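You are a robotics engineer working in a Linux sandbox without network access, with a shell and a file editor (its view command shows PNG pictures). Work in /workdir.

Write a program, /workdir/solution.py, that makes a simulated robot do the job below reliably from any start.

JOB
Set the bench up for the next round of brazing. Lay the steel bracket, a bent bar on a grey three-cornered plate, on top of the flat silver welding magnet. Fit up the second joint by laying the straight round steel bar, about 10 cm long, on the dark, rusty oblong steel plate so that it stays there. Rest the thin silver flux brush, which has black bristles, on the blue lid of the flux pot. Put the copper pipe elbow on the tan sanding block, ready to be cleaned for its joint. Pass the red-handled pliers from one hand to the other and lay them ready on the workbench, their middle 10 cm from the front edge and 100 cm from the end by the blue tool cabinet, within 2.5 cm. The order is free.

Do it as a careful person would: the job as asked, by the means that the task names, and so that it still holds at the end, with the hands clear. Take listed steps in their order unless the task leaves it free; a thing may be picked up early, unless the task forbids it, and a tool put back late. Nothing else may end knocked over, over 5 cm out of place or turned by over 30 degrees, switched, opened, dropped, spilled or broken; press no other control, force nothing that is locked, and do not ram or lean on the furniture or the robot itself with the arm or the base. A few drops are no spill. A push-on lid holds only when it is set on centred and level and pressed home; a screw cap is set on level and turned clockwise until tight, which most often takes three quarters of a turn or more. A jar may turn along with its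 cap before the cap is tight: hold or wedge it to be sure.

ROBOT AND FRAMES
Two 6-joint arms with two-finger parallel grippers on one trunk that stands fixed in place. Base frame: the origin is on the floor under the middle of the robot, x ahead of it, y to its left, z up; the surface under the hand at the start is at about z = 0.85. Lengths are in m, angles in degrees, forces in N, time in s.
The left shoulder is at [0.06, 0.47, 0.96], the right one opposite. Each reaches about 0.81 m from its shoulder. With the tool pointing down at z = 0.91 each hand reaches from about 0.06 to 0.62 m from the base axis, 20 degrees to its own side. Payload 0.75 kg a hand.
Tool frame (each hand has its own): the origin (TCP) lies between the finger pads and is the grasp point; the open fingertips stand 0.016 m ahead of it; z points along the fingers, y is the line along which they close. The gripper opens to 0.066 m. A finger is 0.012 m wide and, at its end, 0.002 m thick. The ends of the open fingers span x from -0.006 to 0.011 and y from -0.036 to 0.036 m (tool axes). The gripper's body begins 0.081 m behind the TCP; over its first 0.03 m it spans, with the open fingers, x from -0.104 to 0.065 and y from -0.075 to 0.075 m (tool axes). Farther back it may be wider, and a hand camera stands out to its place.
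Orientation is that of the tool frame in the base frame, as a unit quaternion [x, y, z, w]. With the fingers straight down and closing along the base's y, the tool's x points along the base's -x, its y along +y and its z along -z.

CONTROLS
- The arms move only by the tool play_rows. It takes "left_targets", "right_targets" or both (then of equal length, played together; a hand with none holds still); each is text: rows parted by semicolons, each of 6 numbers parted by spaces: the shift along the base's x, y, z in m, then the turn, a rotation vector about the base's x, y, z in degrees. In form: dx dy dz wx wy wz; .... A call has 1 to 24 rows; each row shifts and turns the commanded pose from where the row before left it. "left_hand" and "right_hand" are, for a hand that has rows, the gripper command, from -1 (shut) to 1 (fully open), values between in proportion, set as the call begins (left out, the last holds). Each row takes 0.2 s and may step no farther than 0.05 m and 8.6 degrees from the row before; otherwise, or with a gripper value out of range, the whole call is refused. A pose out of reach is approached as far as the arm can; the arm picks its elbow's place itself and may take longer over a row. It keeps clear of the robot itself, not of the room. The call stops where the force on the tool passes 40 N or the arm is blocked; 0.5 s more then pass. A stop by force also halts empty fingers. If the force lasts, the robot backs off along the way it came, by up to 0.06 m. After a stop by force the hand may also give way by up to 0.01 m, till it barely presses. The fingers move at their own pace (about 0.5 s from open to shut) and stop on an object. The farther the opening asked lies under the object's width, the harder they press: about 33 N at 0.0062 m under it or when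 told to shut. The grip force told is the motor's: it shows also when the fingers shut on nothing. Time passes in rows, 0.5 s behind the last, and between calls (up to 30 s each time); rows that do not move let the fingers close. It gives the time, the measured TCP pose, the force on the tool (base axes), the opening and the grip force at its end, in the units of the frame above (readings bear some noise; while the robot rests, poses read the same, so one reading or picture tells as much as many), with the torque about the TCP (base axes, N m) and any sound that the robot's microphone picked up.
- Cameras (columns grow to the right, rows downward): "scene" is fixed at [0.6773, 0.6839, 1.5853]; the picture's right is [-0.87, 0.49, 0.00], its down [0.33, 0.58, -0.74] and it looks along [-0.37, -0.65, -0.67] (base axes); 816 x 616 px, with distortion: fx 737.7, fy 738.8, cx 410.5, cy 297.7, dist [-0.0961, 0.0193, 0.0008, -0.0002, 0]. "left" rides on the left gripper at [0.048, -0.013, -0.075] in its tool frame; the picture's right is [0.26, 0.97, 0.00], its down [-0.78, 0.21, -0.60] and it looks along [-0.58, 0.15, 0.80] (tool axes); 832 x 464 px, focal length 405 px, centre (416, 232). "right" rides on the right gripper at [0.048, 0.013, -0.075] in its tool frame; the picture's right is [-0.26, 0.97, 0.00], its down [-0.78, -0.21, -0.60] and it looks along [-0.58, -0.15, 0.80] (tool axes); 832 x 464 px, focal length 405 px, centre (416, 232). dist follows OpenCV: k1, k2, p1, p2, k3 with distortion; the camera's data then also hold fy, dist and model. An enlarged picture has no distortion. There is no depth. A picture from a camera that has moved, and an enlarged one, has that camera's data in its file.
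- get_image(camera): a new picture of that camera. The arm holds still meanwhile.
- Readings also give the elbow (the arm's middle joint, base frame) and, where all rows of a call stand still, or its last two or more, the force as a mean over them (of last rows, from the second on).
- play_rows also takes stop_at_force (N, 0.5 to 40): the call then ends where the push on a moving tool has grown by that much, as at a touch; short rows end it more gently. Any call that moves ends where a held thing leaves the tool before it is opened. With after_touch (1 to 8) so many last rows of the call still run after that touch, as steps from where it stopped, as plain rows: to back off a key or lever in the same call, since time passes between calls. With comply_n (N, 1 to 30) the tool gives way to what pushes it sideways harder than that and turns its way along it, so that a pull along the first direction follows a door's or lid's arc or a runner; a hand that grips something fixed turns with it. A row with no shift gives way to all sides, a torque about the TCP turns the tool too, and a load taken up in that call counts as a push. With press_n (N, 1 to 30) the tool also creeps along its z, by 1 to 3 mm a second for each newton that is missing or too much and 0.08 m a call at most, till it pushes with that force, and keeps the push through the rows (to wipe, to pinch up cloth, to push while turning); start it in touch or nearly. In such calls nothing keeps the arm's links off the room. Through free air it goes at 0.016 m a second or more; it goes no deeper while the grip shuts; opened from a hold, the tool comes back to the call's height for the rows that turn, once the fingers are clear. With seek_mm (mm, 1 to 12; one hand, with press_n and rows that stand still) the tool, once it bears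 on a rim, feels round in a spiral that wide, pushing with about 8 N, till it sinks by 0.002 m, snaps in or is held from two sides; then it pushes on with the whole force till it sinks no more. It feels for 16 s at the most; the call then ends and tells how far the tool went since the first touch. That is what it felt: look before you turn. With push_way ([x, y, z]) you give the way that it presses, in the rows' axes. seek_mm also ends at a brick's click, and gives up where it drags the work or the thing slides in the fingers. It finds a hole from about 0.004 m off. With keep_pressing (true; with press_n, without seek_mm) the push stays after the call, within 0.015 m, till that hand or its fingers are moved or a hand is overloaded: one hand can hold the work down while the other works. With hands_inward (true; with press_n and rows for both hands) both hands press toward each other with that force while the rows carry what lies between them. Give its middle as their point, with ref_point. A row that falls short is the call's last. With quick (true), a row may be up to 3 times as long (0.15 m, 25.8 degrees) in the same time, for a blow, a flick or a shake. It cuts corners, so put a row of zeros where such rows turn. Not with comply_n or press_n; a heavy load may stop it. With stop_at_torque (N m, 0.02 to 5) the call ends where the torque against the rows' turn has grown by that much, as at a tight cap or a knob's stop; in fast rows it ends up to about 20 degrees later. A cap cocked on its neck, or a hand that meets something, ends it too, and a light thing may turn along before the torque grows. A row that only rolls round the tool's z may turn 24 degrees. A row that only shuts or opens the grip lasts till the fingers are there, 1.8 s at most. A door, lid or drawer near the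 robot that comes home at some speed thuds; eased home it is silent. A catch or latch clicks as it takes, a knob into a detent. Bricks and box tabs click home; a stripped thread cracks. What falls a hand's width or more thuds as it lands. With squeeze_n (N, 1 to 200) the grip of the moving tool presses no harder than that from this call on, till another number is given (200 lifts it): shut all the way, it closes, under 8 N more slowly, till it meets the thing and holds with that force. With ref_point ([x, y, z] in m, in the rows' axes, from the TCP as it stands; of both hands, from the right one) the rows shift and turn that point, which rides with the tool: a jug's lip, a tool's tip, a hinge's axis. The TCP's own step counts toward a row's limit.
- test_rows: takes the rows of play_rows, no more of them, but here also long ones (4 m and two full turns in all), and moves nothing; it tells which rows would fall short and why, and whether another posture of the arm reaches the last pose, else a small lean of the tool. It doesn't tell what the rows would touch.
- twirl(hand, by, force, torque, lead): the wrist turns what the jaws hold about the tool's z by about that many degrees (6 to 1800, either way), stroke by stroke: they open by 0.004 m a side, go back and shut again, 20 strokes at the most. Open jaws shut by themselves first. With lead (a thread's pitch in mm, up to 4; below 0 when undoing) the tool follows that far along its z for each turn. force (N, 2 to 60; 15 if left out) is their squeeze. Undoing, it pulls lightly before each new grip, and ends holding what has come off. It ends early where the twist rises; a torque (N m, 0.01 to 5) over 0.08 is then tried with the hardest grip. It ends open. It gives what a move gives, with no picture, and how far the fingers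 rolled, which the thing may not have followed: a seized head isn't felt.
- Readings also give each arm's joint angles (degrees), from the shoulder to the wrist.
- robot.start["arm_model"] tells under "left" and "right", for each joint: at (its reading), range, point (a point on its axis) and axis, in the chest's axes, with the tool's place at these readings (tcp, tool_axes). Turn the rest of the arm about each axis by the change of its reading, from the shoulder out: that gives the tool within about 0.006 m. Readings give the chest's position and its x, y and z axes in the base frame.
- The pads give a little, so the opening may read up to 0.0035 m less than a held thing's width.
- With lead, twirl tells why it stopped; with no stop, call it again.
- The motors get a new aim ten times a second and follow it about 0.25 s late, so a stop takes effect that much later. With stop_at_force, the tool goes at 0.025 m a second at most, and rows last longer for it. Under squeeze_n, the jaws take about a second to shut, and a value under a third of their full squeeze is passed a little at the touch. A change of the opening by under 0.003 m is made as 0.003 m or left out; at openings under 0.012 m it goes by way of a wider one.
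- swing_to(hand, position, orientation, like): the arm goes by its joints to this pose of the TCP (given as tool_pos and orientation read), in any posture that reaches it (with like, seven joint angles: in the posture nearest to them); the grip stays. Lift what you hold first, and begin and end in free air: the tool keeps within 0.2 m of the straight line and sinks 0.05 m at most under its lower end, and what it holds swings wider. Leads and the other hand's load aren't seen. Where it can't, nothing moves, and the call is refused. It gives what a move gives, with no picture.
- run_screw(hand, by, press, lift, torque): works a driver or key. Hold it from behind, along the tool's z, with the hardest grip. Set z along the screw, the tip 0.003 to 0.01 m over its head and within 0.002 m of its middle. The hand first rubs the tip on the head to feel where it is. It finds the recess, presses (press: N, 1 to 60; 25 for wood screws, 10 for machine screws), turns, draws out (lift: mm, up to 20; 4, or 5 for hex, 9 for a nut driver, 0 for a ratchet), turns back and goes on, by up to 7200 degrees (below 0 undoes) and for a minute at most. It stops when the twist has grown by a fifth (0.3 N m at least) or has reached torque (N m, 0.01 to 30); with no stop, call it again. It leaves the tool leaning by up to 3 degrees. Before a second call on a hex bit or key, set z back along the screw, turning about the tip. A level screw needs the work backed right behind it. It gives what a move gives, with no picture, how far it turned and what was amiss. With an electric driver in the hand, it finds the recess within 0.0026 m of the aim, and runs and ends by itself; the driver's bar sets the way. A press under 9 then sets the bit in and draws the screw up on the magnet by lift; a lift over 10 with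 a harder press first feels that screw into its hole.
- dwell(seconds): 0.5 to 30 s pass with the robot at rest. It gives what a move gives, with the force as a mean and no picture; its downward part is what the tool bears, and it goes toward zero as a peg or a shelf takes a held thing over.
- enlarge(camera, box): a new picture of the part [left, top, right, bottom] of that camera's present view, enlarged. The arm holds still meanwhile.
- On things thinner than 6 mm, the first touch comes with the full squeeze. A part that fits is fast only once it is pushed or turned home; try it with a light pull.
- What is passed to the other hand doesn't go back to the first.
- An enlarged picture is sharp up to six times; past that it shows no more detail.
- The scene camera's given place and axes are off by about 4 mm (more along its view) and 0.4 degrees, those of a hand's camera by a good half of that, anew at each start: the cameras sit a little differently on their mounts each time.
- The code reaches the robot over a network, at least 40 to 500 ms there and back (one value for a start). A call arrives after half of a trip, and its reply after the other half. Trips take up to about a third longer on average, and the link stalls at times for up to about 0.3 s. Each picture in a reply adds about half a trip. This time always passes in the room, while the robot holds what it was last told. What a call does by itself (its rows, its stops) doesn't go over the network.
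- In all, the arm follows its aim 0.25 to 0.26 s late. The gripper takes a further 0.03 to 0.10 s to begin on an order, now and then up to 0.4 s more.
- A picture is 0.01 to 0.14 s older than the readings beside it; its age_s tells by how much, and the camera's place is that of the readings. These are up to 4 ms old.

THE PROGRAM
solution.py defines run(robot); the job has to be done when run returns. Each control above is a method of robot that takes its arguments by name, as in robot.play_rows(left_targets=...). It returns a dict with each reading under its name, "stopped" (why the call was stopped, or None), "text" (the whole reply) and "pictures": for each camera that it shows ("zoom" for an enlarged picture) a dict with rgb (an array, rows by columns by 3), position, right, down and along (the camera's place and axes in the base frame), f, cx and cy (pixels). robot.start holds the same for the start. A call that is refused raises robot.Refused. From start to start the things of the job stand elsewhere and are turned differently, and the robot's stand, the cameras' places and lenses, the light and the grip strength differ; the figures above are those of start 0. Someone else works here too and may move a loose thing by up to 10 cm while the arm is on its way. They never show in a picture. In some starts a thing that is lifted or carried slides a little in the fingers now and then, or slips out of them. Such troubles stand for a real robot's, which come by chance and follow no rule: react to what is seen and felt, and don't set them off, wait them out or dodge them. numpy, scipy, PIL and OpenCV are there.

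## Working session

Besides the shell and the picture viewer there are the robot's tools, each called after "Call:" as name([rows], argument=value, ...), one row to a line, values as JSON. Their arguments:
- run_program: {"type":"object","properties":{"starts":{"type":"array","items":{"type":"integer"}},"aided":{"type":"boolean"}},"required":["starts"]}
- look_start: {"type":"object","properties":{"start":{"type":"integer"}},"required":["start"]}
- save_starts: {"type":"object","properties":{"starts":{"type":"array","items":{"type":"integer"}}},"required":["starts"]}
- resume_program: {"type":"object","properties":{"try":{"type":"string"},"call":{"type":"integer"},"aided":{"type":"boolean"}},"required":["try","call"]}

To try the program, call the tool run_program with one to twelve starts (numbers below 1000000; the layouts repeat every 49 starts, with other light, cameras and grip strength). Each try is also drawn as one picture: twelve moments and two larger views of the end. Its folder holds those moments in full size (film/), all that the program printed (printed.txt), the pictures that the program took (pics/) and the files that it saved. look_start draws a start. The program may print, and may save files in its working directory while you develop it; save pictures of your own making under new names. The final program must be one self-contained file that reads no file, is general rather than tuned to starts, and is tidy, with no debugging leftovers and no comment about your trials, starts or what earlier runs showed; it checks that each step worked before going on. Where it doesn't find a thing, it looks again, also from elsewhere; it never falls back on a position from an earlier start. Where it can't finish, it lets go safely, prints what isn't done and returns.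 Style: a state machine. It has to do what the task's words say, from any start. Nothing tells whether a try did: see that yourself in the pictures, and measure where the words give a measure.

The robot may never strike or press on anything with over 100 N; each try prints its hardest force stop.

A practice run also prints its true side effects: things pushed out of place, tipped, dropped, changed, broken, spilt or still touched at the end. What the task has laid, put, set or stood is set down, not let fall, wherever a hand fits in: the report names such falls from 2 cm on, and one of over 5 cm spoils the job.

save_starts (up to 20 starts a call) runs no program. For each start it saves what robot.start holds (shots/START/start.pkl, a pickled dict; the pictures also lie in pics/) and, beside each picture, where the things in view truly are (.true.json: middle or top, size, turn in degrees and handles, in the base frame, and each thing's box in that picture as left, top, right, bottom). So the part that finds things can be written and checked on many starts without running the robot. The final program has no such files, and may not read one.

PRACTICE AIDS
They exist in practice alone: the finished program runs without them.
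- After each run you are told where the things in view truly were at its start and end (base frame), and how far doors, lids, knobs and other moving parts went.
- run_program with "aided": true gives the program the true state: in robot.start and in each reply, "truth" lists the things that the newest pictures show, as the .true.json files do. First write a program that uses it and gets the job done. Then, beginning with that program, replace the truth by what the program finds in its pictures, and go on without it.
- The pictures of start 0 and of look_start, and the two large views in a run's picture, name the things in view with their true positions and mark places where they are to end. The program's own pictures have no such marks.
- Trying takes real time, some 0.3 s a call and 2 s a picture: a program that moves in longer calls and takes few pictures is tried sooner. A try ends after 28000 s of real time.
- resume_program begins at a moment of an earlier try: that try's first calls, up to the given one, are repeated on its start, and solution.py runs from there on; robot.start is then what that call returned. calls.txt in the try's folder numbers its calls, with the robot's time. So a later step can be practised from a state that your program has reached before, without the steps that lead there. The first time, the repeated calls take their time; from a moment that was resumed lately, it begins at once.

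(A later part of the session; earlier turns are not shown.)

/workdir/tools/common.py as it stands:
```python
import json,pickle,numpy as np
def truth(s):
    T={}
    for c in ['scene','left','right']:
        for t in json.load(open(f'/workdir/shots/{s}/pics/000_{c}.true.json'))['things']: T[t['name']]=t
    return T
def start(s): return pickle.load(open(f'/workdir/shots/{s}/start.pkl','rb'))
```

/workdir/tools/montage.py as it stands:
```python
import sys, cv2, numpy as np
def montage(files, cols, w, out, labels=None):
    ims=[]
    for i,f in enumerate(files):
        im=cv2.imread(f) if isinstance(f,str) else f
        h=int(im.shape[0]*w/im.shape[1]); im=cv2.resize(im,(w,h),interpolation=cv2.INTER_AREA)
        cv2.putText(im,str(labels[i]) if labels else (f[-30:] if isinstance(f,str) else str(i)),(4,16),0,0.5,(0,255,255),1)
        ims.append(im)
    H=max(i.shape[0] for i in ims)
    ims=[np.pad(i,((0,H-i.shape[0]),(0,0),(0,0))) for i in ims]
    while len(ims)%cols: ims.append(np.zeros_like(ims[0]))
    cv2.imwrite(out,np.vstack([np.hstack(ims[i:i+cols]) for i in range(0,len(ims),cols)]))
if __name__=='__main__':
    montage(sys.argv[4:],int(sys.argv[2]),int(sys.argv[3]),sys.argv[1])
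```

Call:
run_program(starts=[0], aided=true)

```text
start 0: the program ran to its end; ended at 11 s after 15 calls; force stops 0; side effects: none; picture: runs/004_start0/film.png
truly, at the start (base frame, m): brazed steel bracket middle [0.373, -0.078, 0.855], turned -91.0 degrees; welding magnet top top [0.49, -0.073, 0.871], turned -120.0 degrees; round steel bar middle [0.275, 0.272, 0.853], turned 108.0 degrees; rusty steel plate middle [0.391, 0.318, 0.851], turned 18.0 degrees; flux brush middle [0.327, 0.124, 0.854], turned -93.0 degrees; flux pot lid middle [0.43, 0.087, 0.893], turned -90.0 degrees; copper elbow middle [0.473, 0.175, 0.862], turned 106.0 degrees; sanding block middle [0.581, 0.072, 0.865], turned -157.0 degrees; pliers middle [0.568, -0.257, 0.858], turned 0.0 degrees; workbench top top [0.65, -0.05, 0.85], turned -90.0 degrees; welding magnet middle [0.494, -0.076, 0.861], turned -90.0 degrees; flux pot middle [0.43, 0.087, 0.873], turned -90.0 degrees; short bar offcut middle [0.645, 0.152, 0.853], turned -28.0 degrees
truly, at the end (base frame, m): brazed steel bracket middle [0.373, -0.078, 0.855], turned -91.0 degrees; welding magnet top top [0.49, -0.073, 0.871], turned -120.0 degrees; round steel bar middle [0.275, 0.272, 0.853], turned 108.0 degrees; rusty steel plate middle [0.391, 0.318, 0.851], turned 18.0 degrees; flux brush middle [0.327, 0.124, 0.854], turned -93.0 degrees; flux pot lid middle [0.43, 0.087, 0.893], turned -90.0 degrees; copper elbow middle [0.473, 0.175, 0.862], turned 106.0 degrees; sanding block middle [0.581, 0.072, 0.865], turned -157.0 degrees; pliers middle [0.568, -0.257, 0.858], turned 0.0 degrees; workbench top top [0.65, -0.05, 0.85], turned -90.0 degrees; welding magnet middle [0.494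, -0.076, 0.861], turned -90.0 degrees; flux pot middle [0.43, 0.087, 0.873], turned -90.0 degrees; short bar offcut middle [0.645, 0.152, 0.853], turned -28.0 degrees; steel strip middle [0.667, 0.277, 0.915], turned -96.0 degrees; steel strip middle [0.665, 0.372, 0.915], turned -85.0 degrees; fire brick middle [0.69, 0.327, 0.882], turned -86.0 degrees
truly, parts that move: gas knob turns from 0 (shut) to 180 (open) degrees: 0 at the start, 0 to 0 on the way, 0 at the end
-- m4 pics [] wall 636.0
time: 7.3
left_tool_pos: [0.2815, 0.2732, 0.9826]
left_orientation: [0.0, 1.0, -0.004, 0.0]
left_contact_force: [1.4, -0.4, 6.7]
left_mean force: [1.19, -0.51, 6.95]
left_moment: [0.18, 0.28, -0.01]
left_width: 0.0
left_grasp_force: 24.9
left_joint angles: [41.4, -9.9, 0.0, 116.0, 0.3, 73.6, 41.3]
left_elbow: [0.0659, 0.4651, 1.2661]
right_tool_pos: [0.3492, -0.3693, 1.1277]
right_orientation: [-0.001, 1.0, 0.002, -0.01]
right_contact_force: [7.8, 3.6, 4.1]
right_mean force: [8.55, 3.8, 3.53]
right_moment: [0.11, -0.23, -0.02]
right_width: 0.066
right_grasp_force: 0.0
right_joint angles: [18.8, -8.1, 0.0, 86.2, 0.6, 103.0, 18.8]
right_elbow: [0.076, -0.4649, 1.2651]
left joints allow a turn about the tool's z of: [210.0, -130.0]
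chest position: [0.0001, -0.0002, 0.9601]
chest axes: [[1.0, 0.0, 0.0], [0.0, 1.0, 0.0], [0.0, 0.0, 1.0]]
--- img pics ['left'] wall 637.2
taken
--- sw pics [] wall 639.0
time: 9.0
left_tool_pos: [0.2814, 0.2732, 0.9821]
left_orientation: [0.0, 1.0, -0.003, 0.0]
left_contact_force: [-0.1, 0.1, 5.7]
left_moment: [0.17, 0.21, -0.01]
left_width: 0.0
left_grasp_force: 24.6
left_joint angles: [41.4, -9.8, 0.0, 116.1, 0.3, 73.6, 41.3]
left_elbow: [0.0659, 0.4651, 1.2661]
right_tool_pos: [0.3577, -0.0945, 0.9535]
right_orientation: [0.002, 1.0, -0.008, -0.009]
right_contact_force: [-12.3, -15.8, -4.2]
right_moment: [-0.22, 0.22, 0.01]
right_width: 0.066
right_grasp_force: 0.0
right_joint angles: [51.5, 26.6, 0.0, 72.7, 0.3, 82.1, 51.6]
right_elbow: [0.177, -0.323, 1.202]
chest position: [0.0001, -0.0002, 0.9601]
chest axes: [[1.0, 0.0, 0.0], [0.0, 1.0, 0.0], [0.0, 0.0, 1.0]]
--- img pics ['right'] wall 640.2
taken
--- dw pics [] wall 641.4
time: 10.8
left_tool_pos: [0.2813, 0.2733, 0.9817]
left_orientation: [0.0, 1.0, -0.003, -0.001]
left_contact_force: [-0.3, 0.4, 5.3]
left_mean force: [-0.28, 0.4, 5.18]
left_moment: [0.14, 0.16, 0.0]
left_width: 0.0
left_grasp_force: 25.1
left_joint angles: [41.4, -9.8, 0.0, 116.1, 0.3, 73.6, 41.3]
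left_elbow: [0.0659, 0.4651, 1.2661]
right_tool_pos: [0.3578, -0.0937, 0.9533]
right_orientation: [0.002, 1.0, -0.007, -0.008]
right_contact_force: [-10.0, -15.0, -2.8]
right_mean force: [-11.83, -15.82, -3.2]
right_moment: [-0.2, 0.21, 0.03]
right_width: 0.066
right_grasp_force: 0.1
right_joint angles: [51.5, 26.7, 0.0, 72.5, 0.3, 82.0, 51.7]
right_elbow: [0.177, -0.323, 1.2009]
chest position: [0.0001, -0.0002, 0.9601]
chest axes: [[1.0, 0.0, 0.0], [0.0, 1.0, 0.0], [0.0, 0.0, 1.0]]
```

```bash
cd /workdir/runs/004_start0; ls -R . | head -60; cat calls.txt; head -120 printed.txt | cut -c1-400 | grep -v -e chest -e elbow -e moment
```

```text
.:
calls.txt
film
film.png
log.pkl
pics
printed.txt
solution.py

./film:
00_0s.png
01_0s.png
02_2s.png
03_2s.png
04_2s.png
05_2s.png
06_7s.png
07_7s.png
08_7s.png
09_7s.png
10_11s.png
11_11s.png

./pics:
000_left.json
000_left.png
000_right.json
000_right.png
000_scene.json
000_scene.png
002_scene.json
002_scene.png
003_zoom.json
003_zoom.png
004_zoom.json
004_zoom.png
005_zoom.json
005_zoom.png
008_left.json
008_left.png
010_left.json
010_left.png
012_left.json
012_left.png
015_right.json
015_right.png
1 2.2 s play_rows
2 2.4 s get_image
3 2.5 s enlarge
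4 2.7 s enlarge
5 2.9 s enlarge
6 3.1 s test_rows
7 4.9 s play_rows
8 5.0 s get_image
9 6.1 s play_rows
10 6.2 s get_image
11 7.3 s play_rows
12 7.4 s get_image
13 9.0 s swing_to
14 9.1 s get_image
15 10.8 s dwell
/workdir/runs/004_start0 ['Refused', '__class__', '__delattr__', '__dict__', '__dir__', '__doc__', '__eq__', '__firstlineno__', '__format__', '__ge__', '__getattr__', '__getattribute__', '__getstate__', '__gt__', '__hash__', '__init__', '__init_subclass__', '__le__', '__lt__', '__module__', '__ne__', '__new__', '__reduce__', '__reduce_ex__', '__repr__', '__setattr__', '__sizeof__', '__static_attri
--- start pics ['scene', 'right', 'left'] wall 622.3
time: 0.0
left_tool_pos: [0.2627, 0.1228, 1.0749]
left_orientation: [0.0, 1.0, 0.005, -0.004]
left_contact_force: [0.2, -0.4, 0.1]
left_width: 0.066
left_grasp_force: 0.0
left_joint angles: [59.7, 9.0, 0.0, 75.6, 0.1, 96.1, 59.6]
right_tool_pos: [0.3461, -0.0708, 1.0242]
right_orientation: [-0.001, 1.0, -0.006, -0.005]
right_contact_force: [0.1, 0.0, -0.8]
right_width: 0.066
right_grasp_force: 0.1
right_joint angles: [54.3, 28.7, 0.0, 55.8, 0.1, 96.6, 54.2]
--- m1 pics [] wall 624.0
time: 2.2
left_tool_pos: [0.2668, 0.4213, 1.1282]
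left_orientation: [0.002, 1.0, 0.0, -0.006]
left_contact_force: [9.7, -3.0, 7.3]
left_width: 0.066
left_grasp_force: 0.1
left_joint angles: [13.1, -25.7, 0.0, 101.9, 0.2, 104.5, 12.9]
right_tool_pos: [0.3501, -0.3675, 1.1276]
right_orientation: [-0.002, 1.0, 0.003, -0.01]
right_contact_force: [12.7, 5.9, 8.1]
right_width: 0.066
right_grasp_force: 0.1
right_joint angles: [19.1, -8.0, 0.0, 86.1, 0.6, 102.9, 19.0]
left joints allow a turn about the tool's z of: [180.0, -160.0]
right joints allow a turn about the tool's z of: [150.0, -190.0]
--- img pics ['scene'] wall 626.0
taken
--- z1 pics ['zoom'] wall 627.5
3.57 times; it has an f, cx and cy of its own
--- z2 pics ['zoom'] wall 629.2
2.41 times; it has an f, cx and cy of its own
--- z3 pics ['zoom'] wall 630.2
2.32 times; it has an f, cx and cy of its own
--- test pics [] wall 630.5
left hand would fall short: row 1 (row 1: joint 5 at its end (1 is at the shoulder); short by 0.124 m and 0.0 degrees; no clear posture reaches the last pose from here)
--- m2 pics [] wall 631.9
time: 4.9
left_tool_pos: [0.282, 0.2741, 0.9846]
left_orientation: [-0.001, 1.0, -0.004, 0.001]
left_contact_force: [1.6, -0.4, 6.9]
left_width: 0.066
left_grasp_force: 0.1
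left_joint angles: [41.3, -10.1, 0.0, 115.9, 0.3, 73.9, 41.2]
right_tool_pos: [0.3495, -0.369, 1.1277]
right_orientation: [-0.001, 1.0, 0.002, -0.01]
right_contact_force: [9.5, 4.9, 4.3]
right_width: 0.066
right_grasp_force: 0.1
right_joint angles: [18.8, -8.1, 0.0, 86.1, 0.6, 103.0, 18.8]
left joints allow a turn about the tool's z of: [210.0, -130.0]
--- img pics ['left'] wall 633.2
taken
--- m3 pics [] wall 634.0
time: 6.1
left_tool_pos: [0.2817, 0.2731, 0.983]
left_orientation: [0.0, 1.0, -0.004, 0.001]
left_contact_force: [0.7, 0.3, 7.6]
left_mean force: [1.41, -0.55, 7.13]
left_width: 0.0231
left_grasp_force: 0.1
left_joint angles: [41.4, -9.9, 0.0, 116.0, 0.3, 73.6, 41.3]
right_tool_pos: [0.3493, -0.3692, 1.1277]
right_orientation: [-0.001, 1.0, 0.002, -0.01]
right_contact_force: [9.0, 4.1, 3.5]
right_mean force: [8.95, 4.01, 3.85]
right_width: 0.066
right_grasp_force: 0.1
right_joint angles: [18.8, -8.1, 0.0, 86.2, 0.6, 103.0, 18.8]
left joints allow a turn about the tool's z of: [210.0, -130.0]
--- img pics ['left'] wall 635.2
taken
--- m4 pics [] wall 636.0
time: 7.3
left_tool_pos: [0.2815, 0.2732, 0.9826]
left_orientation: [0.0, 1.0, -0.004, 0.0]
left_contact_force: [1.4, -0.4, 6.7]
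left_mean force: [1.19, -0.51, 6.95]
left_width: 0.0
left_grasp_force: 24.9
left_joint angles: [41.4, -9.9, 0.0, 116.0, 0.3, 73.6, 41.3]
right_tool_pos: [0.3492, -0.3693, 1.1277]
right_orientation: [-0.001, 1.0, 0.002, -0.01]
right_contact_force: [7.8, 3.6, 4.1]
right_mean force: [8.55, 3.8, 3.53]
right_width: 0.066
right_grasp_force: 0.0
right_joint angles: [18.8, -8.1, 0.0, 86.2, 0.6, 103.0, 18.8]
```

```bash
cd /workdir/runs/004_start0/pics; python3 ../../../tools/montage.py /workdir/view/a.png 2 832 003_zoom.png 004_zoom.png 008_left.png 010_left.png 012_left.png 015_right.png; cat 003_zoom.json 005_zoom.json; python3 -c "
import cv2
for f in ['003','004','005']: print(cv2.imread(f+'_zoom.png').shape)"
```

```text
{"position": [0.6773, 0.6839, 1.5853], "right": [-0.8706, 0.492, 0.0], "down": [0.3287, 0.5817, -0.744], "along": [-0.366, -0.6478, -0.6681], "f": 2636.1, "cx": 770.5, "cy": 243.8, "age_s": 0.031}{"position": [0.2187, 0.4101, 1.203], "right": [-0.2557, 0.9668, 0.0024], "down": [0.7832, 0.2057, 0.5868], "along": [0.5669, 0.1519, -0.8097], "f": 940.0, "cx": 360.3, "cy": 306.2, "age_s": 0.031}(612, 816, 3)
(612, 816, 3)
(464, 832, 3)
```

View /workdir/view/a.png

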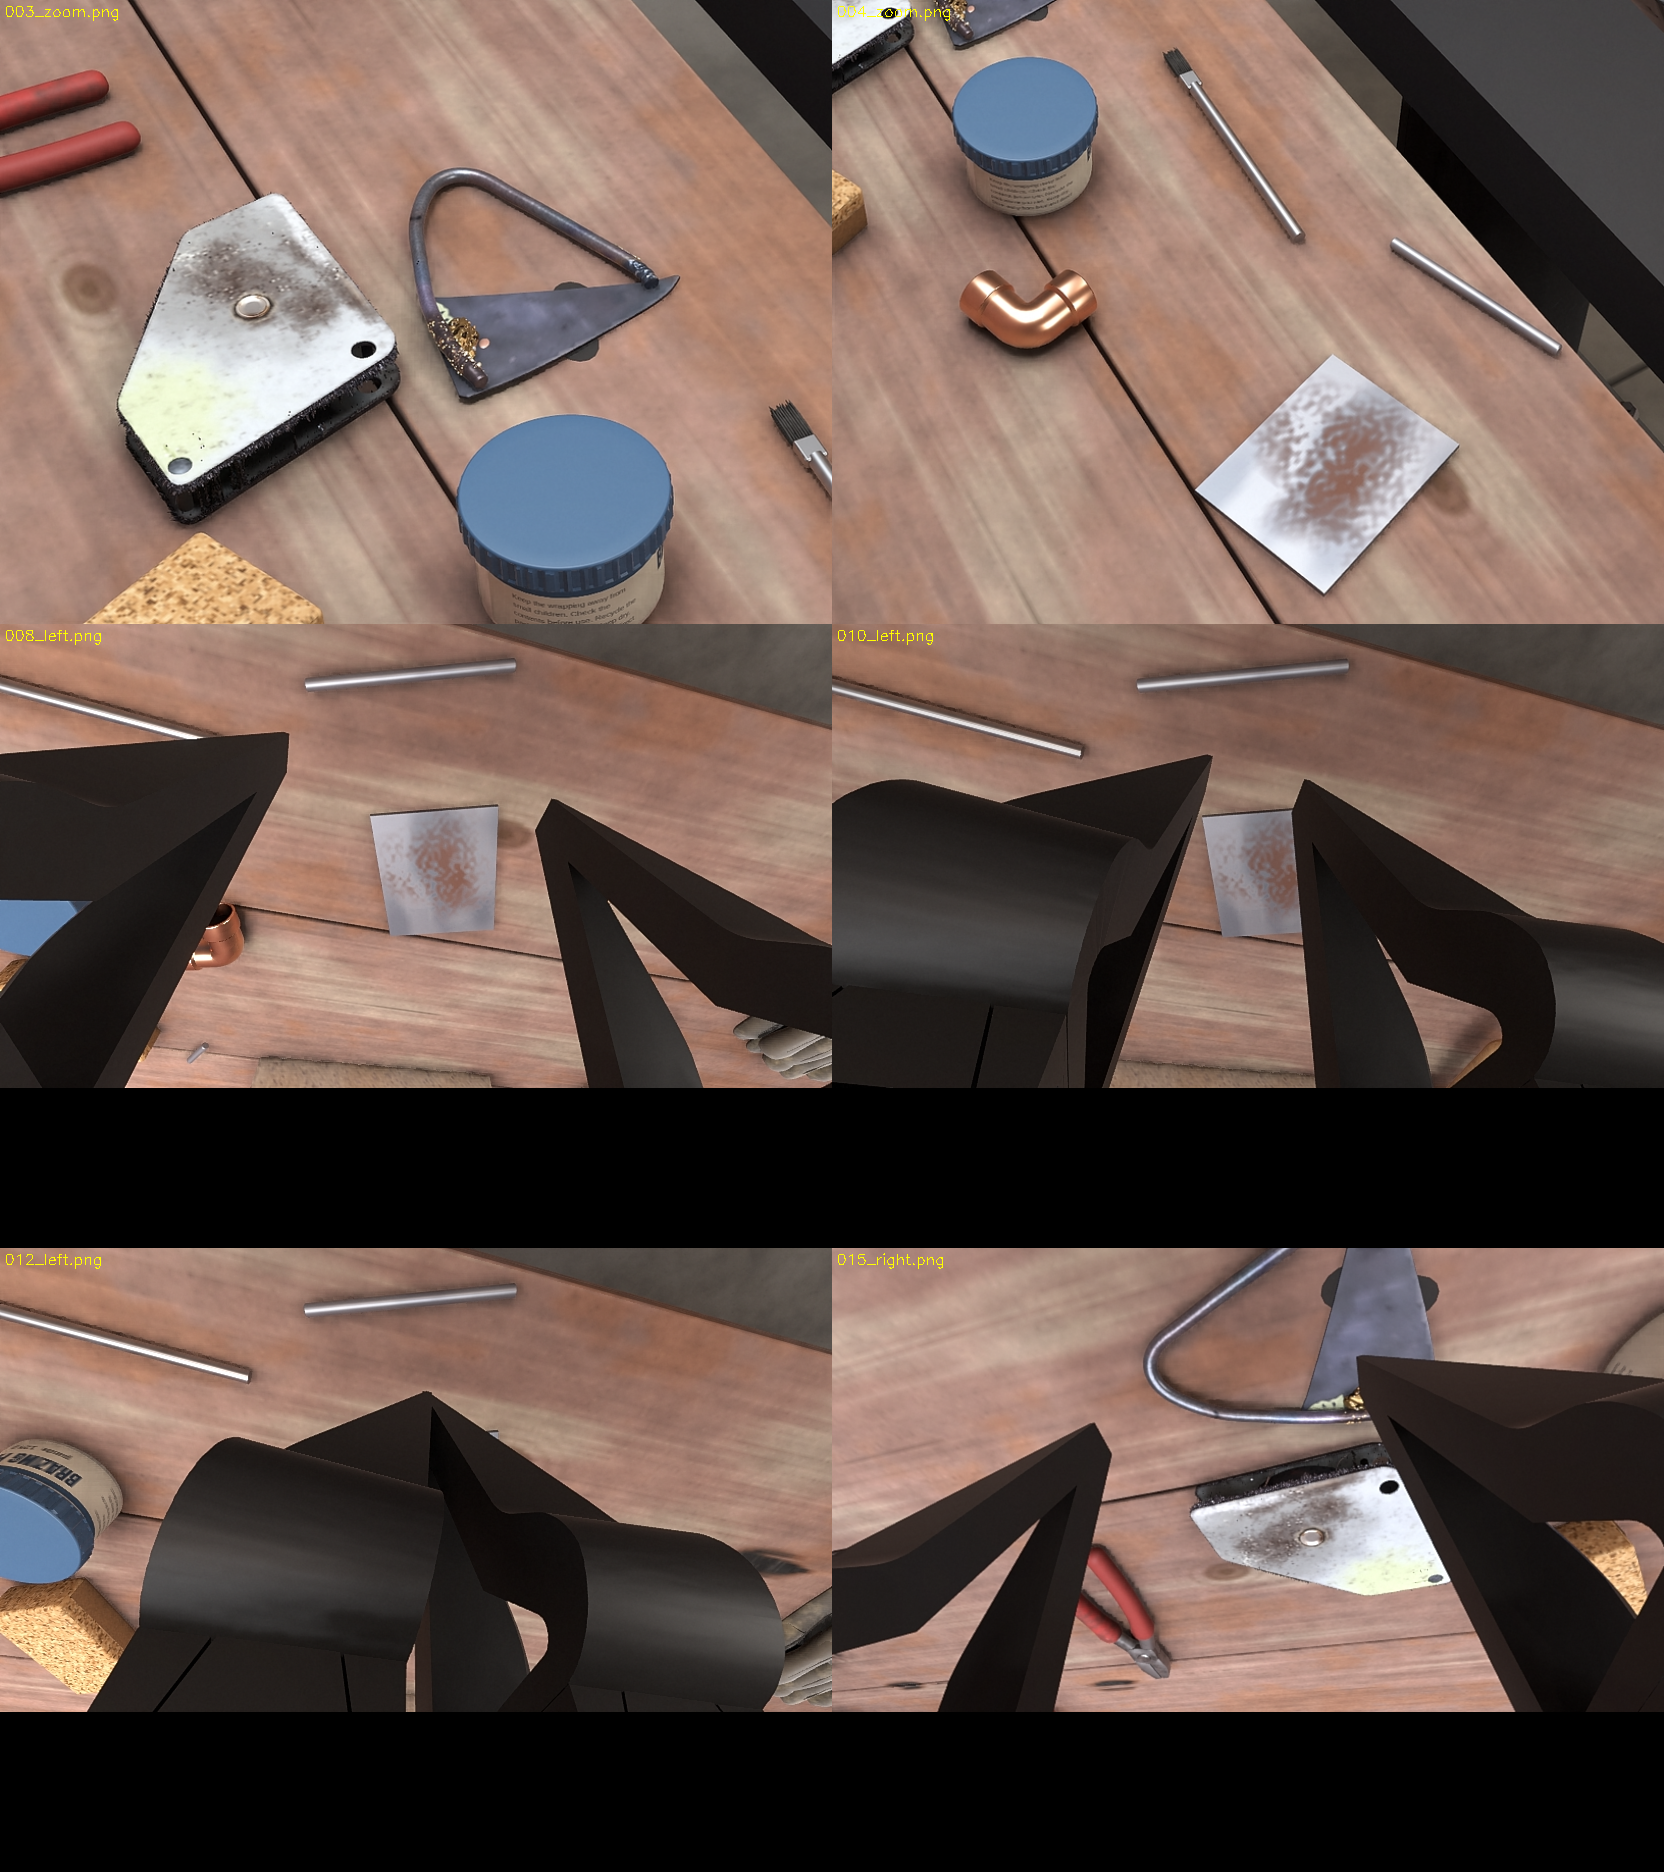

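```bash
cd /workdir; cat > tools/xl.py <<'E'
import numpy as np, pickle, time, os
from scipy.spatial.transform import Rotation as Rot
class X:
    def __init__(s,robot):
        s.r=robot; s.log=[('start',{},robot.start)]; s.last=robot.start; s.f=open('dbg.txt','w')
    def call(s,name,tag='',**k):
        r=getattr(s.r,name)(**k); s.log.append((name+':'+tag,k,r))
        if 'left_tool_pos' in r: s.last=r
        return r
    def p(s,*a): print(*a,file=s.f,flush=True)
    def show(s,h,tag=''):
        r=s.last; s.p(tag,r['time'],r[h+'_tool_pos'],r[h+'_orientation'],'F',r[h+'_contact_force'],'w',r[h+'_width'],r[h+'_grasp_force'],r['stopped'])
    def pose(s,h): return np.array(s.last[h+'_tool_pos']),Rot.from_quat(s.last[h+'_orientation'])
    def rel(s,h,d,w=(0,0,0),n=None,**k):
        d=np.array(d,float);w=np.array(w,float)
        n=n or max(1,int(np.ceil(max(np.linalg.norm(d)/0.03,np.linalg.norm(w)/8))))
        row=' '.join('%.5f'%v for v in np.r_[d,w]/n)
        while n>0:
            m=min(n,24); n-=m
            r=s.call('play_rows',**{h+'_targets':';'.join([row]*m)},**k)
        return r
    def goto(s,h,p,R,**k):
        p0,R0=s.pose(h); return s.rel(h,np.array(p)-p0,np.degrees((R*R0.inv()).as_rotvec()),**k)
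    def save(s): pickle.dump(s.log,open('log.pkl','wb'))
def tool(yaw,tilt=0):
    return Rot.from_euler('z',yaw,degrees=True)*Rot.from_euler('y',180-tilt,degrees=True)
E
cat > solution.py <<'E'
import sys; sys.path.insert(0,'/workdir/tools')
from xl import *
def run(robot):
    x=X(robot); h='right'
    x.rel('left',[0,0.3,0.08])
    x.goto(h,[0.40,-0.33,1.0],tool(0)); x.show(h,'at')
    for i in range(3): x.rel(h,[0,0,0]); x.show(h,'zero')
    for i in range(8): x.rel(h,[0.002,0,0]); x.show(h,'x+2')
    for i in range(8): x.rel(h,[-0.002,0,0]); x.show(h,'x-2')
    for i in range(6): x.rel(h,[0,0.002,0]); x.show(h,'y+2')
    x.rel(h,[0,0,-0.10],right_hand=-0.3); x.show(h,'z-100')
    for i in range(14):
        x.rel(h,[0,0,-0.005]); x.show(h,'z-5')
        if x.last[h+'_contact_force'][2]>30: break
    x.call('get_image',camera=h)
    for i in range(8): x.rel(h,[0,0,0.005]); x.show(h,'z+5')
    x.rel(h,[0,0,0.02]); x.show(h,'z+20')
    for f in (3,6,10):
        x.rel(h,[0,0,-0.06],n=12,stop_at_force=f); x.show(h,'touch%d'%f); x.p(x.last['text'][:300])
        x.rel(h,[0,0,0]); x.show(h,'zero')
        x.rel(h,[0,0,0.03]); x.show(h,'z+30')
    x.save()
E
```

```text
(no output)
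```

Call:
run_program(starts=[0])

```text
start 0: the program ran to its end; ended at 53 s after 58 calls; force stops 0; side effects: none; picture: runs/005_start0/film.png
truly, at the start (base frame, m): brazed steel bracket middle [0.373, -0.078, 0.855], turned -91.0 degrees; welding magnet top top [0.49, -0.073, 0.871], turned -120.0 degrees; round steel bar middle [0.275, 0.272, 0.853], turned 108.0 degrees; rusty steel plate middle [0.391, 0.318, 0.851], turned 18.0 degrees; flux brush middle [0.327, 0.124, 0.854], turned -93.0 degrees; flux pot lid middle [0.43, 0.087, 0.893], turned -90.0 degrees; copper elbow middle [0.473, 0.175, 0.862], turned 106.0 degrees; sanding block middle [0.581, 0.072, 0.865], turned -157.0 degrees; pliers middle [0.568, -0.257, 0.858], turned 0.0 degrees; workbench top top [0.65, -0.05, 0.85], turned -90.0 degrees; welding magnet middle [0.494, -0.076, 0.861], turned -90.0 degrees; flux pot middle [0.43, 0.087, 0.873], turned -90.0 degrees; short bar offcut middle [0.645, 0.152, 0.853], turned -28.0 degrees
truly, at the end (base frame, m): brazed steel bracket middle [0.373, -0.078, 0.855], turned -91.0 degrees; welding magnet top top [0.49, -0.073, 0.871], turned -120.0 degrees; round steel bar middle [0.275, 0.272, 0.853], turned 108.0 degrees; rusty steel plate middle [0.391, 0.318, 0.851], turned 18.0 degrees; flux brush middle [0.327, 0.124, 0.854], turned -93.0 degrees; flux pot lid middle [0.43, 0.087, 0.893], turned -90.0 degrees; copper elbow middle [0.473, 0.175, 0.862], turned 106.0 degrees; sanding block middle [0.581, 0.072, 0.865], turned -157.0 degrees; pliers middle [0.568, -0.257, 0.858], turned 0.0 degrees; workbench top top [0.65, -0.05, 0.85], turned -90.0 degrees; welding magnet middle [0.494, -0.076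, 0.861], turned -90.0 degrees; gas cylinder middle [0.72, -0.45, 0.988], turned 18.0 degrees; gas knob middle [0.708, -0.413, 1.18], turned to 0.0 degrees (shut 0.0, open 180.0); gas torch head middle [0.736, -0.5, 1.207], turned 18.0 degrees; flux pot middle [0.43, 0.087, 0.873], turned -90.0 degrees; work gloves middle [0.416, 0.711, 0.863], turned -10.0 degrees
truly, parts that move: gas knob turns from 0 (shut) to 180 (open) degrees: 0 at the start, 0 to 0 on the way, 0 at the end
```

```bash
cd /workdir; cat $(ls -d runs/* | tail -1)/dbg.txt | grep -v -e '^left_' -e '^right_' -e '^time'
```

```text
at 5.2 [0.4, -0.3288, 0.9992] [0.002, 1.0, 0.002, -0.008] F [15.7, 6.9, 4.0] w 0.066 0.1 None
zero 6.0 [0.4001, -0.3298, 0.999] [0.002, 1.0, 0.002, -0.008] F [15.4, 7.2, 3.5] w 0.066 0.0 None
zero 6.9 [0.4, -0.3299, 0.9989] [0.002, 1.0, 0.002, -0.008] F [14.6, 7.3, 3.2] w 0.066 0.1 None
zero 7.7 [0.3999, -0.33, 0.9989] [0.002, 1.0, 0.002, -0.008] F [14.0, 5.9, 2.7] w 0.066 0.1 None
x+2 8.7 [0.3999, -0.3302, 0.999] [0.002, 1.0, 0.002, -0.008] F [-0.5, 1.4, -4.3] w 0.066 0.0 None
x+2 9.5 [0.401, -0.3308, 1.0001] [0.002, 1.0, 0.003, -0.006] F [-7.9, -2.2, -7.2] w 0.066 0.0 None
x+2 10.3 [0.403, -0.3305, 1.0023] [0.002, 1.0, 0.004, -0.003] F [-11.5, -2.9, -7.0] w 0.066 0.1 None
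x+2 11.1 [0.4047, -0.3304, 1.0043] [0.002, 1.0, 0.005, 0.0] F [-14.1, -4.0, -7.1] w 0.066 0.1 None
x+2 11.9 [0.407, -0.3305, 1.0049] [0.002, 1.0, 0.006, 0.001] F [-15.3, -5.1, -6.9] w 0.066 0.2 None
x+2 12.8 [0.4087, -0.3302, 1.0051] [0.002, 1.0, 0.006, 0.001] F [-14.9, -4.4, -6.6] w 0.066 0.0 None
x+2 13.6 [0.4113, -0.3302, 1.0052] [0.001, 1.0, 0.006, 0.001] F [-15.7, -4.9, -6.7] w 0.066 0.2 None
x+2 14.4 [0.4119, -0.3306, 1.0051] [0.001, 1.0, 0.006, 0.001] F [-15.0, -4.9, -7.4] w 0.066 0.1 None
x-2 15.2 [0.4119, -0.3307, 1.0053] [0.001, 1.0, 0.006, 0.001] F [-13.6, -5.4, -6.2] w 0.066 0.1 None
x-2 16.1 [0.412, -0.3307, 1.0054] [0.001, 1.0, 0.006, 0.001] F [-1.3, -0.6, -1.5] w 0.066 0.0 None
x-2 16.9 [0.4114, -0.3309, 1.0046] [0.001, 1.0, 0.005, -0.001] F [10.6, 3.5, 4.6] w 0.066 0.0 None
x-2 17.7 [0.4094, -0.331, 1.0019] [0.002, 1.0, 0.004, -0.004] F [13.2, 3.9, 4.8] w 0.066 0.1 None
x-2 18.5 [0.4079, -0.3303, 1.0006] [0.002, 1.0, 0.004, -0.006] F [13.8, 4.5, 4.4] w 0.066 0.1 None
x-2 19.4 [0.406, -0.3307, 0.9987] [0.002, 1.0, 0.003, -0.009] F [16.7, 5.9, 4.9] w 0.066 0.0 None
x-2 20.2 [0.4042, -0.3308, 0.999] [0.002, 1.0, 0.003, -0.008] F [17.2, 6.0, 3.9] w 0.066 0.1 None
x-2 21.0 [0.4024, -0.3308, 0.9995] [0.002, 1.0, 0.003, -0.008] F [15.7, 5.5, 4.0] w 0.066 0.0 None
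y+2 21.8 [0.4015, -0.3291, 0.9996] [0.003, 1.0, 0.003, -0.008] F [14.8, 4.5, 3.1] w 0.066 0.0 None
y+2 22.6 [0.4008, -0.3277, 0.9996] [0.003, 1.0, 0.003, -0.008] F [8.0, 2.6, -0.5] w 0.066 0.0 None
y+2 23.4 [0.4001, -0.3255, 0.9997] [0.002, 1.0, 0.003, -0.008] F [5.9, 1.6, 0.7] w 0.066 0.0 None
y+2 24.3 [0.3994, -0.3242, 0.9998] [0.002, 1.0, 0.003, -0.008] F [2.6, -0.3, -2.5] w 0.066 0.0 None
y+2 25.1 [0.3986, -0.3221, 1.0001] [0.002, 1.0, 0.003, -0.007] F [-1.7, -1.7, -3.6] w 0.066 0.2 None
y+2 25.9 [0.3978, -0.3204, 1.0003] [0.002, 1.0, 0.003, -0.007] F [-6.8, -3.6, -6.7] w 0.066 0.0 None
z-100 27.3 [0.3997, -0.3189, 0.911] [0.003, 1.0, 0.009, 0.007] F [2.6, 1.5, 5.6] w 0.0231 0.0 None
z-5 28.1 [0.4004, -0.3186, 0.9056] [0.003, 1.0, 0.009, 0.007] F [3.2, 1.2, 7.0] w 0.0231 0.1 None
z-5 29.0 [0.4005, -0.3185, 0.901] [0.003, 1.0, 0.009, 0.007] F [3.7, 1.1, 6.8] w 0.0231 0.1 None
z-5 29.8 [0.4002, -0.3188, 0.8962] [0.003, 1.0, 0.009, 0.007] F [2.6, 1.6, 6.6] w 0.0231 0.0 None
z-5 30.6 [0.3998, -0.3186, 0.8908] [0.003, 1.0, 0.009, 0.007] F [3.6, 1.6, 7.1] w 0.0231 0.1 None
z-5 31.6 [0.3993, -0.3189, 0.8858] [0.003, 1.0, 0.009, 0.007] F [3.8, 1.1, 6.4] w 0.0231 0.0 None
z-5 32.4 [0.3996, -0.3188, 0.8809] [0.003, 1.0, 0.009, 0.007] F [2.9, 2.7, 7.2] w 0.0231 0.0 None
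z-5 33.2 [0.3997, -0.3189, 0.8762] [0.003, 1.0, 0.009, 0.007] F [3.5, 2.1, 6.8] w 0.0231 0.1 None
z-5 34.0 [0.4002, -0.3184, 0.8706] [0.003, 1.0, 0.009, 0.007] F [3.8, 1.0, 6.4] w 0.0231 0.1 None
z-5 34.8 [0.4003, -0.3184, 0.8674] [0.002, 1.0, 0.01, 0.007] F [3.6, 2.1, 11.5] w 0.0229 0.0 None
z-5 35.7 [0.4005, -0.3182, 0.8672] [0.0, 1.0, 0.01, 0.009] F [3.8, 1.1, 23.2] w 0.0223 0.1 None
z-5 36.5 [0.4007, -0.3181, 0.8671] [-0.002, 1.0, 0.011, 0.012] F [-1.2, -2.3, 32.3] w 0.0221 0.0 None
z+5 37.5 [0.4006, -0.3183, 0.8672] [-0.003, 1.0, 0.011, 0.012] F [-2.7, -2.4, 20.8] w 0.0223 0.0 None
z+5 38.3 [0.4002, -0.3186, 0.8674] [-0.001, 1.0, 0.011, 0.011] F [-4.9, -3.3, 7.5] w 0.0229 0.1 None
z+5 39.1 [0.3983, -0.3195, 0.8677] [0.002, 1.0, 0.009, 0.006] F [-6.5, -4.0, 1.0] w 0.0232 0.0 None
z+5 40.0 [0.3952, -0.321, 0.8676] [0.002, 1.0, 0.005, -0.002] F [-7.6, -4.3, -3.1] w 0.0231 0.1 None
z+5 40.8 [0.3943, -0.3212, 0.8692] [0.002, 1.0, 0.003, -0.006] F [-7.3, -2.7, -6.1] w 0.0231 0.0 None
z+5 41.6 [0.3938, -0.3216, 0.8709] [0.001, 1.0, 0.001, -0.01] F [-3.4, -1.0, -8.4] w 0.0231 0.1 None
z+5 42.4 [0.3935, -0.3216, 0.8743] [0.001, 1.0, 0.001, -0.012] F [-2.7, -1.3, -10.1] w 0.0231 0.1 None
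z+5 43.2 [0.3938, -0.3212, 0.8793] [0.001, 1.0, 0.001, -0.012] F [-1.5, -1.1, -9.3] w 0.0231 0.0 None
z+20 44.0 [0.3943, -0.3213, 0.8994] [0.001, 1.0, 0.001, -0.011] F [-2.2, -0.5, -8.8] w 0.0231 0.0 None
touch3 45.4 [0.3981, -0.3193, 0.8997] [0.001, 1.0, 0.006, -0.002] F [2.1, 1.0, 0.1] w 0.0231 0.1 stopped in row 4 (right hand): the force on the tool changed by as much as was asked; the commanded pose now lies on the row's line, as far along as the tool got
zero 46.2 [0.3979, -0.3194, 0.8997] [0.001, 1.0, 0.005, -0.002] F [0.5, -0.5, -1.7] w 0.0231 0.1 None
z+30 47.0 [0.3957, -0.3202, 0.9189] [0.001, 1.0, 0.002, -0.011] F [-1.4, -0.6, -9.2] w 0.0231 0.1 None
touch6 48.2 [0.3978, -0.319, 0.919] [0.002, 1.0, 0.005, -0.005] F [0.9, 0.4, -1.3] w 0.0231 0.0 stopped in row 3 (right hand): the force on the tool changed by as much as was asked; the commanded pose now lies on the row's line, as far along as the tool got
zero 49.1 [0.3981, -0.3191, 0.9189] [0.002, 1.0, 0.005, -0.004] F [7.3, 2.4, 2.0] w 0.0231 0.1 None
z+30 49.9 [0.3963, -0.3198, 0.9392] [0.002, 1.0, 0.001, -0.014] F [-0.6, -1.7, -8.7] w 0.0231 0.2 None
touch10 51.2 [0.3988, -0.3184, 0.9373] [0.002, 1.0, 0.005, -0.004] F [1.0, -0.1, -3.3] w 0.0231 0.1 stopped in row 4 (right hand): the force on the tool changed by as much as was asked; the commanded pose now lies on the row's line, as far along as the tool got
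zero 52.1 [0.3987, -0.3185, 0.9373] [0.002, 1.0, 0.005, -0.004] F [5.7, 2.5, -1.3] w 0.0231 0.2 None
z+30 52.9 [0.3973, -0.3192, 0.9594] [0.002, 1.0, 0.001, -0.014] F [-0.5, -1.7, -8.2] w 0.0231 0.0 None
```

```bash
cd /workdir
cat > solution.py <<'E'
import sys; sys.path.insert(0,'/workdir/tools')
from xl import *
import cv2
def proj(p,P):
    R=np.array([p['right'],p['down'],p['along']]); c=(np.array(P)-p['position'])@R.T
    return np.c_[p['f']*c[:,0]/c[:,2]+p['cx'],p['f']*c[:,1]/c[:,2]+p['cy']]
def run(robot):
    x=X(robot); T={t['name']:t for t in robot.start['truth']}
    sg={'left':1,'right':-1}
    def park(h): x.call('swing_to',hand=h,position=[0.13,0.22*sg[h],1.05],orientation=tool(-60*sg[h]).as_quat().tolist())
    park('left'); park('right')
    r=x.call('get_image',camera='scene'); sc=r['pictures']['scene']
    T.update({t['name']:t for t in r['truth']})
    for j in range(3):
        for i in range(3):
            x.call('enlarge','tile',camera='scene',box=[i*272,int(j*205.3),(i+1)*272,int(j*205.3)+205])
    rng=np.random.default_rng(int(sc['f']*10))
    for h,names in (('left',['round steel bar','flux brush','copper elbow','sanding block','rusty steel plate','flux pot lid']),('right',['brazed steel bracket','pliers','welding magnet'])):
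        S=np.array([0.06,0.47*sg[h]])
        for n in names:
            c=np.array(T[n]['centre']); d=c[:2]-S; rad=np.linalg.norm(d); hd=np.degrees(np.arctan2(d[1],d[0]))
            tilt=float(np.clip((rad-0.5)/0.22*45,0,45)); yaw=hd+(rng.uniform(-90,90) if tilt<10 else rng.uniform(-15,15))
            top=T[n]['foot_top_z'][1]
            for dz in (0.13,0.045):
                try:
                    x.call('swing_to',n,hand=h,position=[c[0],c[1],top+dz+(0.03 if dz<0.1 else 0)],orientation=tool(yaw,tilt).as_quat().tolist())
                    if dz<0.1: x.rel(h,[0,0,-0.03])
                    x.call('get_image',n,camera=h)
                except robot.Refused as e: x.p('refused',n,e)
            x.rel(h,[0,0,0.1])
        park(h)
    x.save()
E
```

```text
(no output)
```

Call:
run_program(starts=[0,1,6,16], aided=true)

```text
start 0: the program ran to its end; ended at 58 s after 68 calls; force stops 0; side effects: none; picture: runs/006_start0/film.png
truly, at the start (base frame, m): brazed steel bracket middle [0.373, -0.078, 0.855], turned -91.0 degrees; welding magnet top top [0.49, -0.073, 0.871], turned -120.0 degrees; round steel bar middle [0.275, 0.272, 0.853], turned 108.0 degrees; rusty steel plate middle [0.391, 0.318, 0.851], turned 18.0 degrees; flux brush middle [0.327, 0.124, 0.854], turned -93.0 degrees; flux pot lid middle [0.43, 0.087, 0.893], turned -90.0 degrees; copper elbow middle [0.473, 0.175, 0.862], turned 106.0 degrees; sanding block middle [0.581, 0.072, 0.865], turned -157.0 degrees; pliers middle [0.568, -0.257, 0.858], turned 0.0 degrees; workbench top top [0.65, -0.05, 0.85], turned -90.0 degrees; welding magnet middle [0.494, -0.076, 0.861], turned -90.0 degrees; flux pot middle [0.43, 0.087, 0.873], turned -90.0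 degrees; short bar offcut middle [0.645, 0.152, 0.853], turned -28.0 degrees
truly, at the end (base frame, m): brazed steel bracket middle [0.373, -0.078, 0.855], turned -91.0 degrees; welding magnet top top [0.49, -0.073, 0.871], turned -120.0 degrees; round steel bar middle [0.275, 0.272, 0.853], turned 108.0 degrees; rusty steel plate middle [0.391, 0.318, 0.851], turned 18.0 degrees; flux brush middle [0.327, 0.124, 0.854], turned -93.0 degrees; flux pot lid middle [0.43, 0.087, 0.893], turned -90.0 degrees; copper elbow middle [0.473, 0.175, 0.862], turned 106.0 degrees; sanding block middle [0.581, 0.072, 0.865], turned -157.0 degrees; pliers middle [0.568, -0.257, 0.858], turned 0.0 degrees; workbench top top [0.65, -0.05, 0.85], turned -90.0 degrees; flux pot middle [0.43, 0.087, 0.873], turned -90.0 degrees; welding magnet middle [0.494, -0.076, 0.861], turned -90.0 degrees
truly, parts that move: gas knob turns from 0 (shut) to 180 (open) degrees: 0 at the start, 0 to 0 on the way, 0 at the end

start 1: the program ran to its end; ended at 56 s after 68 calls; force stops 0; side effects: none; picture: runs/006_start1/film.png
truly, at the start (base frame, m): brazed steel bracket middle [0.251, -0.123, 0.855], turned 108.0 degrees; welding magnet top top [0.44, -0.087, 0.871], turned -120.0 degrees; round steel bar middle [0.289, 0.323, 0.853], turned -108.0 degrees; rusty steel plate middle [0.422, 0.317, 0.851], turned -136.0 degrees; flux brush middle [0.246, 0.06, 0.854], turned -55.0 degrees; flux pot lid middle [0.38, 0.073, 0.893], turned -90.0 degrees; copper elbow middle [0.529, 0.262, 0.862], turned 80.0 degrees; sanding block middle [0.461, 0.078, 0.865], turned -95.0 degrees; pliers middle [0.396, -0.365, 0.858], turned 0.0 degrees; workbench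 top top [0.6, -0.1, 0.85], turned -90.0 degrees; welding magnet middle [0.444, -0.09, 0.861], turned -90.0 degrees; flux pot middle [0.38, 0.073, 0.873], turned -90.0 degrees; steel strip middle [0.617, 0.263, 0.915], turned -96.0 degrees; short bar offcut middle [0.595, 0.138, 0.853], turned -28.0 degrees; steel strip middle [0.615, 0.358, 0.915], turned -85.0 degrees; fire brick middle [0.64, 0.313, 0.882], turned -86.0 degrees
truly, at the end (base frame, m): brazed steel bracket middle [0.251, -0.123, 0.855], turned 108.0 degrees; welding magnet top top [0.44, -0.087, 0.871], turned -120.0 degrees; round steel bar middle [0.289, 0.323, 0.853], turned -108.0 degrees; rusty steel plate middle [0.422, 0.317, 0.851], turned -136.0 degrees; flux brush middle [0.246, 0.06, 0.854], turned -55.0 degrees; flux pot lid middle [0.38, 0.073, 0.893], turned -90.0 degrees; copper elbow middle [0.529, 0.262, 0.862], turned 80.0 degrees; sanding block middle [0.461, 0.078, 0.865], turned -95.0 degrees; pliers middle [0.396, -0.365, 0.858], turned 0.0 degrees; workbench top top [0.6, -0.1, 0.85], turned -90.0 degrees; flux pot middle [0.38, 0.073, 0.873], turned -90.0 degrees; welding magnet middle [0.444, -0.09, 0.861], turned -90.0 degrees
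truly, parts that move: gas knob turns from 0 (shut) to 180 (open) degrees: 0 at the start, 0 to 0 on the way, 0 at the end; igniter button slides from 0 (shut) to 6 (open) mm: -0 at the start, -0 to -0 on the way, -0 at the end

start 6: the program ran to its end; ended at 75 s after 67 calls; force stops 0; side effects: none; picture: runs/006_start6/film.png
truly, at the start (base frame, m): brazed steel bracket middle [0.347, -0.048, 0.855], turned -37.0 degrees; welding magnet top top [0.62, -0.01, 0.871], turned -120.0 degrees; round steel bar middle [0.375, 0.255, 0.853], turned 164.0 degrees; rusty steel plate middle [0.431, 0.371, 0.851], turned -6.0 degrees; flux brush middle [0.466, 0.18, 0.854], turned -75.0 degrees; flux pot lid middle [0.56, 0.15, 0.893], turned -90.0 degrees; copper elbow middle [0.662, 0.328, 0.862], turned 98.0 degrees; sanding block middle [0.69, 0.15, 0.865], turned 0.0 degrees; pliers middle [0.701, -0.154, 0.858], turned 0.0 degrees; workbench top top [0.65, 0.05, 0.85], turned -90.0 degrees; flux pot middle [0.56, 0.15, 0.873], turned -90.0 degrees; welding magnet middle [0.624, -0.013, 0.861], turned -90.0 degrees
truly, at the end (base frame, m): brazed steel bracket middle [0.347, -0.048, 0.855], turned -37.0 degrees; welding magnet top top [0.62, -0.01, 0.871], turned -120.0 degrees; round steel bar middle [0.349, 0.351, 0.853], turned 150.0 degrees; rusty steel plate middle [0.431, 0.371, 0.851], turned -6.0 degrees; flux brush middle [0.466, 0.18, 0.854], turned -75.0 degrees; flux pot lid middle [0.56, 0.15, 0.893], turned -90.0 degrees; copper elbow middle [0.662, 0.328, 0.862], turned 98.0 degrees; sanding block middle [0.69, 0.15, 0.865], turned 0.0 degrees; pliers middle [0.701, -0.154, 0.858], turned 0.0 degrees; workbench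 top top [0.65, 0.05, 0.85], turned -90.0 degrees
truly, parts that move: gas knob turns from 0 (shut) to 180 (open) degrees: 0 at the start, 0 to 0 on the way, 0 at the end

start 16: the program ran to its end; ended at 73 s after 68 calls; force stops 0; side effects: none; picture: runs/006_start16/film.png
truly, at the start (base frame, m): brazed steel bracket middle [0.298, -0.311, 0.855], turned -83.0 degrees; welding magnet top top [0.44, -0.258, 0.871], turned -120.0 degrees; round steel bar middle [0.278, 0.131, 0.853], turned -110.0 degrees; rusty steel plate middle [0.399, 0.021, 0.851], turned 126.0 degrees; flux brush middle [0.287, -0.032, 0.854], turned -94.0 degrees; flux pot lid middle [0.38, -0.098, 0.893], turned -90.0 degrees; copper elbow middle [0.48, 0.147, 0.862], turned 170.0 degrees; sanding block middle [0.509, -0.034, 0.865], turned -98.0 degrees; pliers middle [0.442, -0.417, 0.858], turned 0.0 degrees; workbench top top [0.6, -0.15, 0.85], turned -90.0 degrees; flux pot middle [0.38, -0.098, 0.873], turned -90.0 degrees; steel strip middle [0.617, 0.092, 0.915], turned -96.0 degrees; short bar offcut middle [0.595, -0.033, 0.853], turned -28.0 degrees; welding magnet middle [0.444, -0.261, 0.861], turned -90.0 degrees; steel strip middle [0.615, 0.187, 0.915], turned -85.0 degrees; fire brick middle [0.64, 0.142, 0.882], turned -86.0 degrees
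truly, at the end (base frame, m): brazed steel bracket middle [0.298, -0.311, 0.855], turned -83.0 degrees; welding magnet top top [0.44, -0.258, 0.871], turned -120.0 degrees; round steel bar middle [0.278, 0.131, 0.853], turned -110.0 degrees; rusty steel plate middle [0.399, 0.021, 0.851], turned 126.0 degrees; flux brush middle [0.287, -0.032, 0.854], turned -94.0 degrees; flux pot lid middle [0.38, -0.098, 0.893], turned -90.0 degrees; copper elbow middle [0.48, 0.147, 0.862], turned 170.0 degrees; sanding block middle [0.509, -0.034, 0.865], turned -98.0 degrees; pliers middle [0.442, -0.417, 0.858], turned 0.0 degrees; workbench top top [0.6, -0.15, 0.85], turned -90.0 degrees; flux pot middle [0.38, -0.098, 0.873], turned -90.0 degrees; welding magnet middle [0.444, -0.261, 0.861], turned -90.0 degrees
truly, parts that move: gas knob turns from 0 (shut) to 180 (open) degrees: 0 at the start, 0 to 0 on the way, 0 at the end
```

```bash
cd /workdir; cat runs/00[6-9]*/dbg.txt
```

```text
refused welding magnet it found no way there; nothing moved
```

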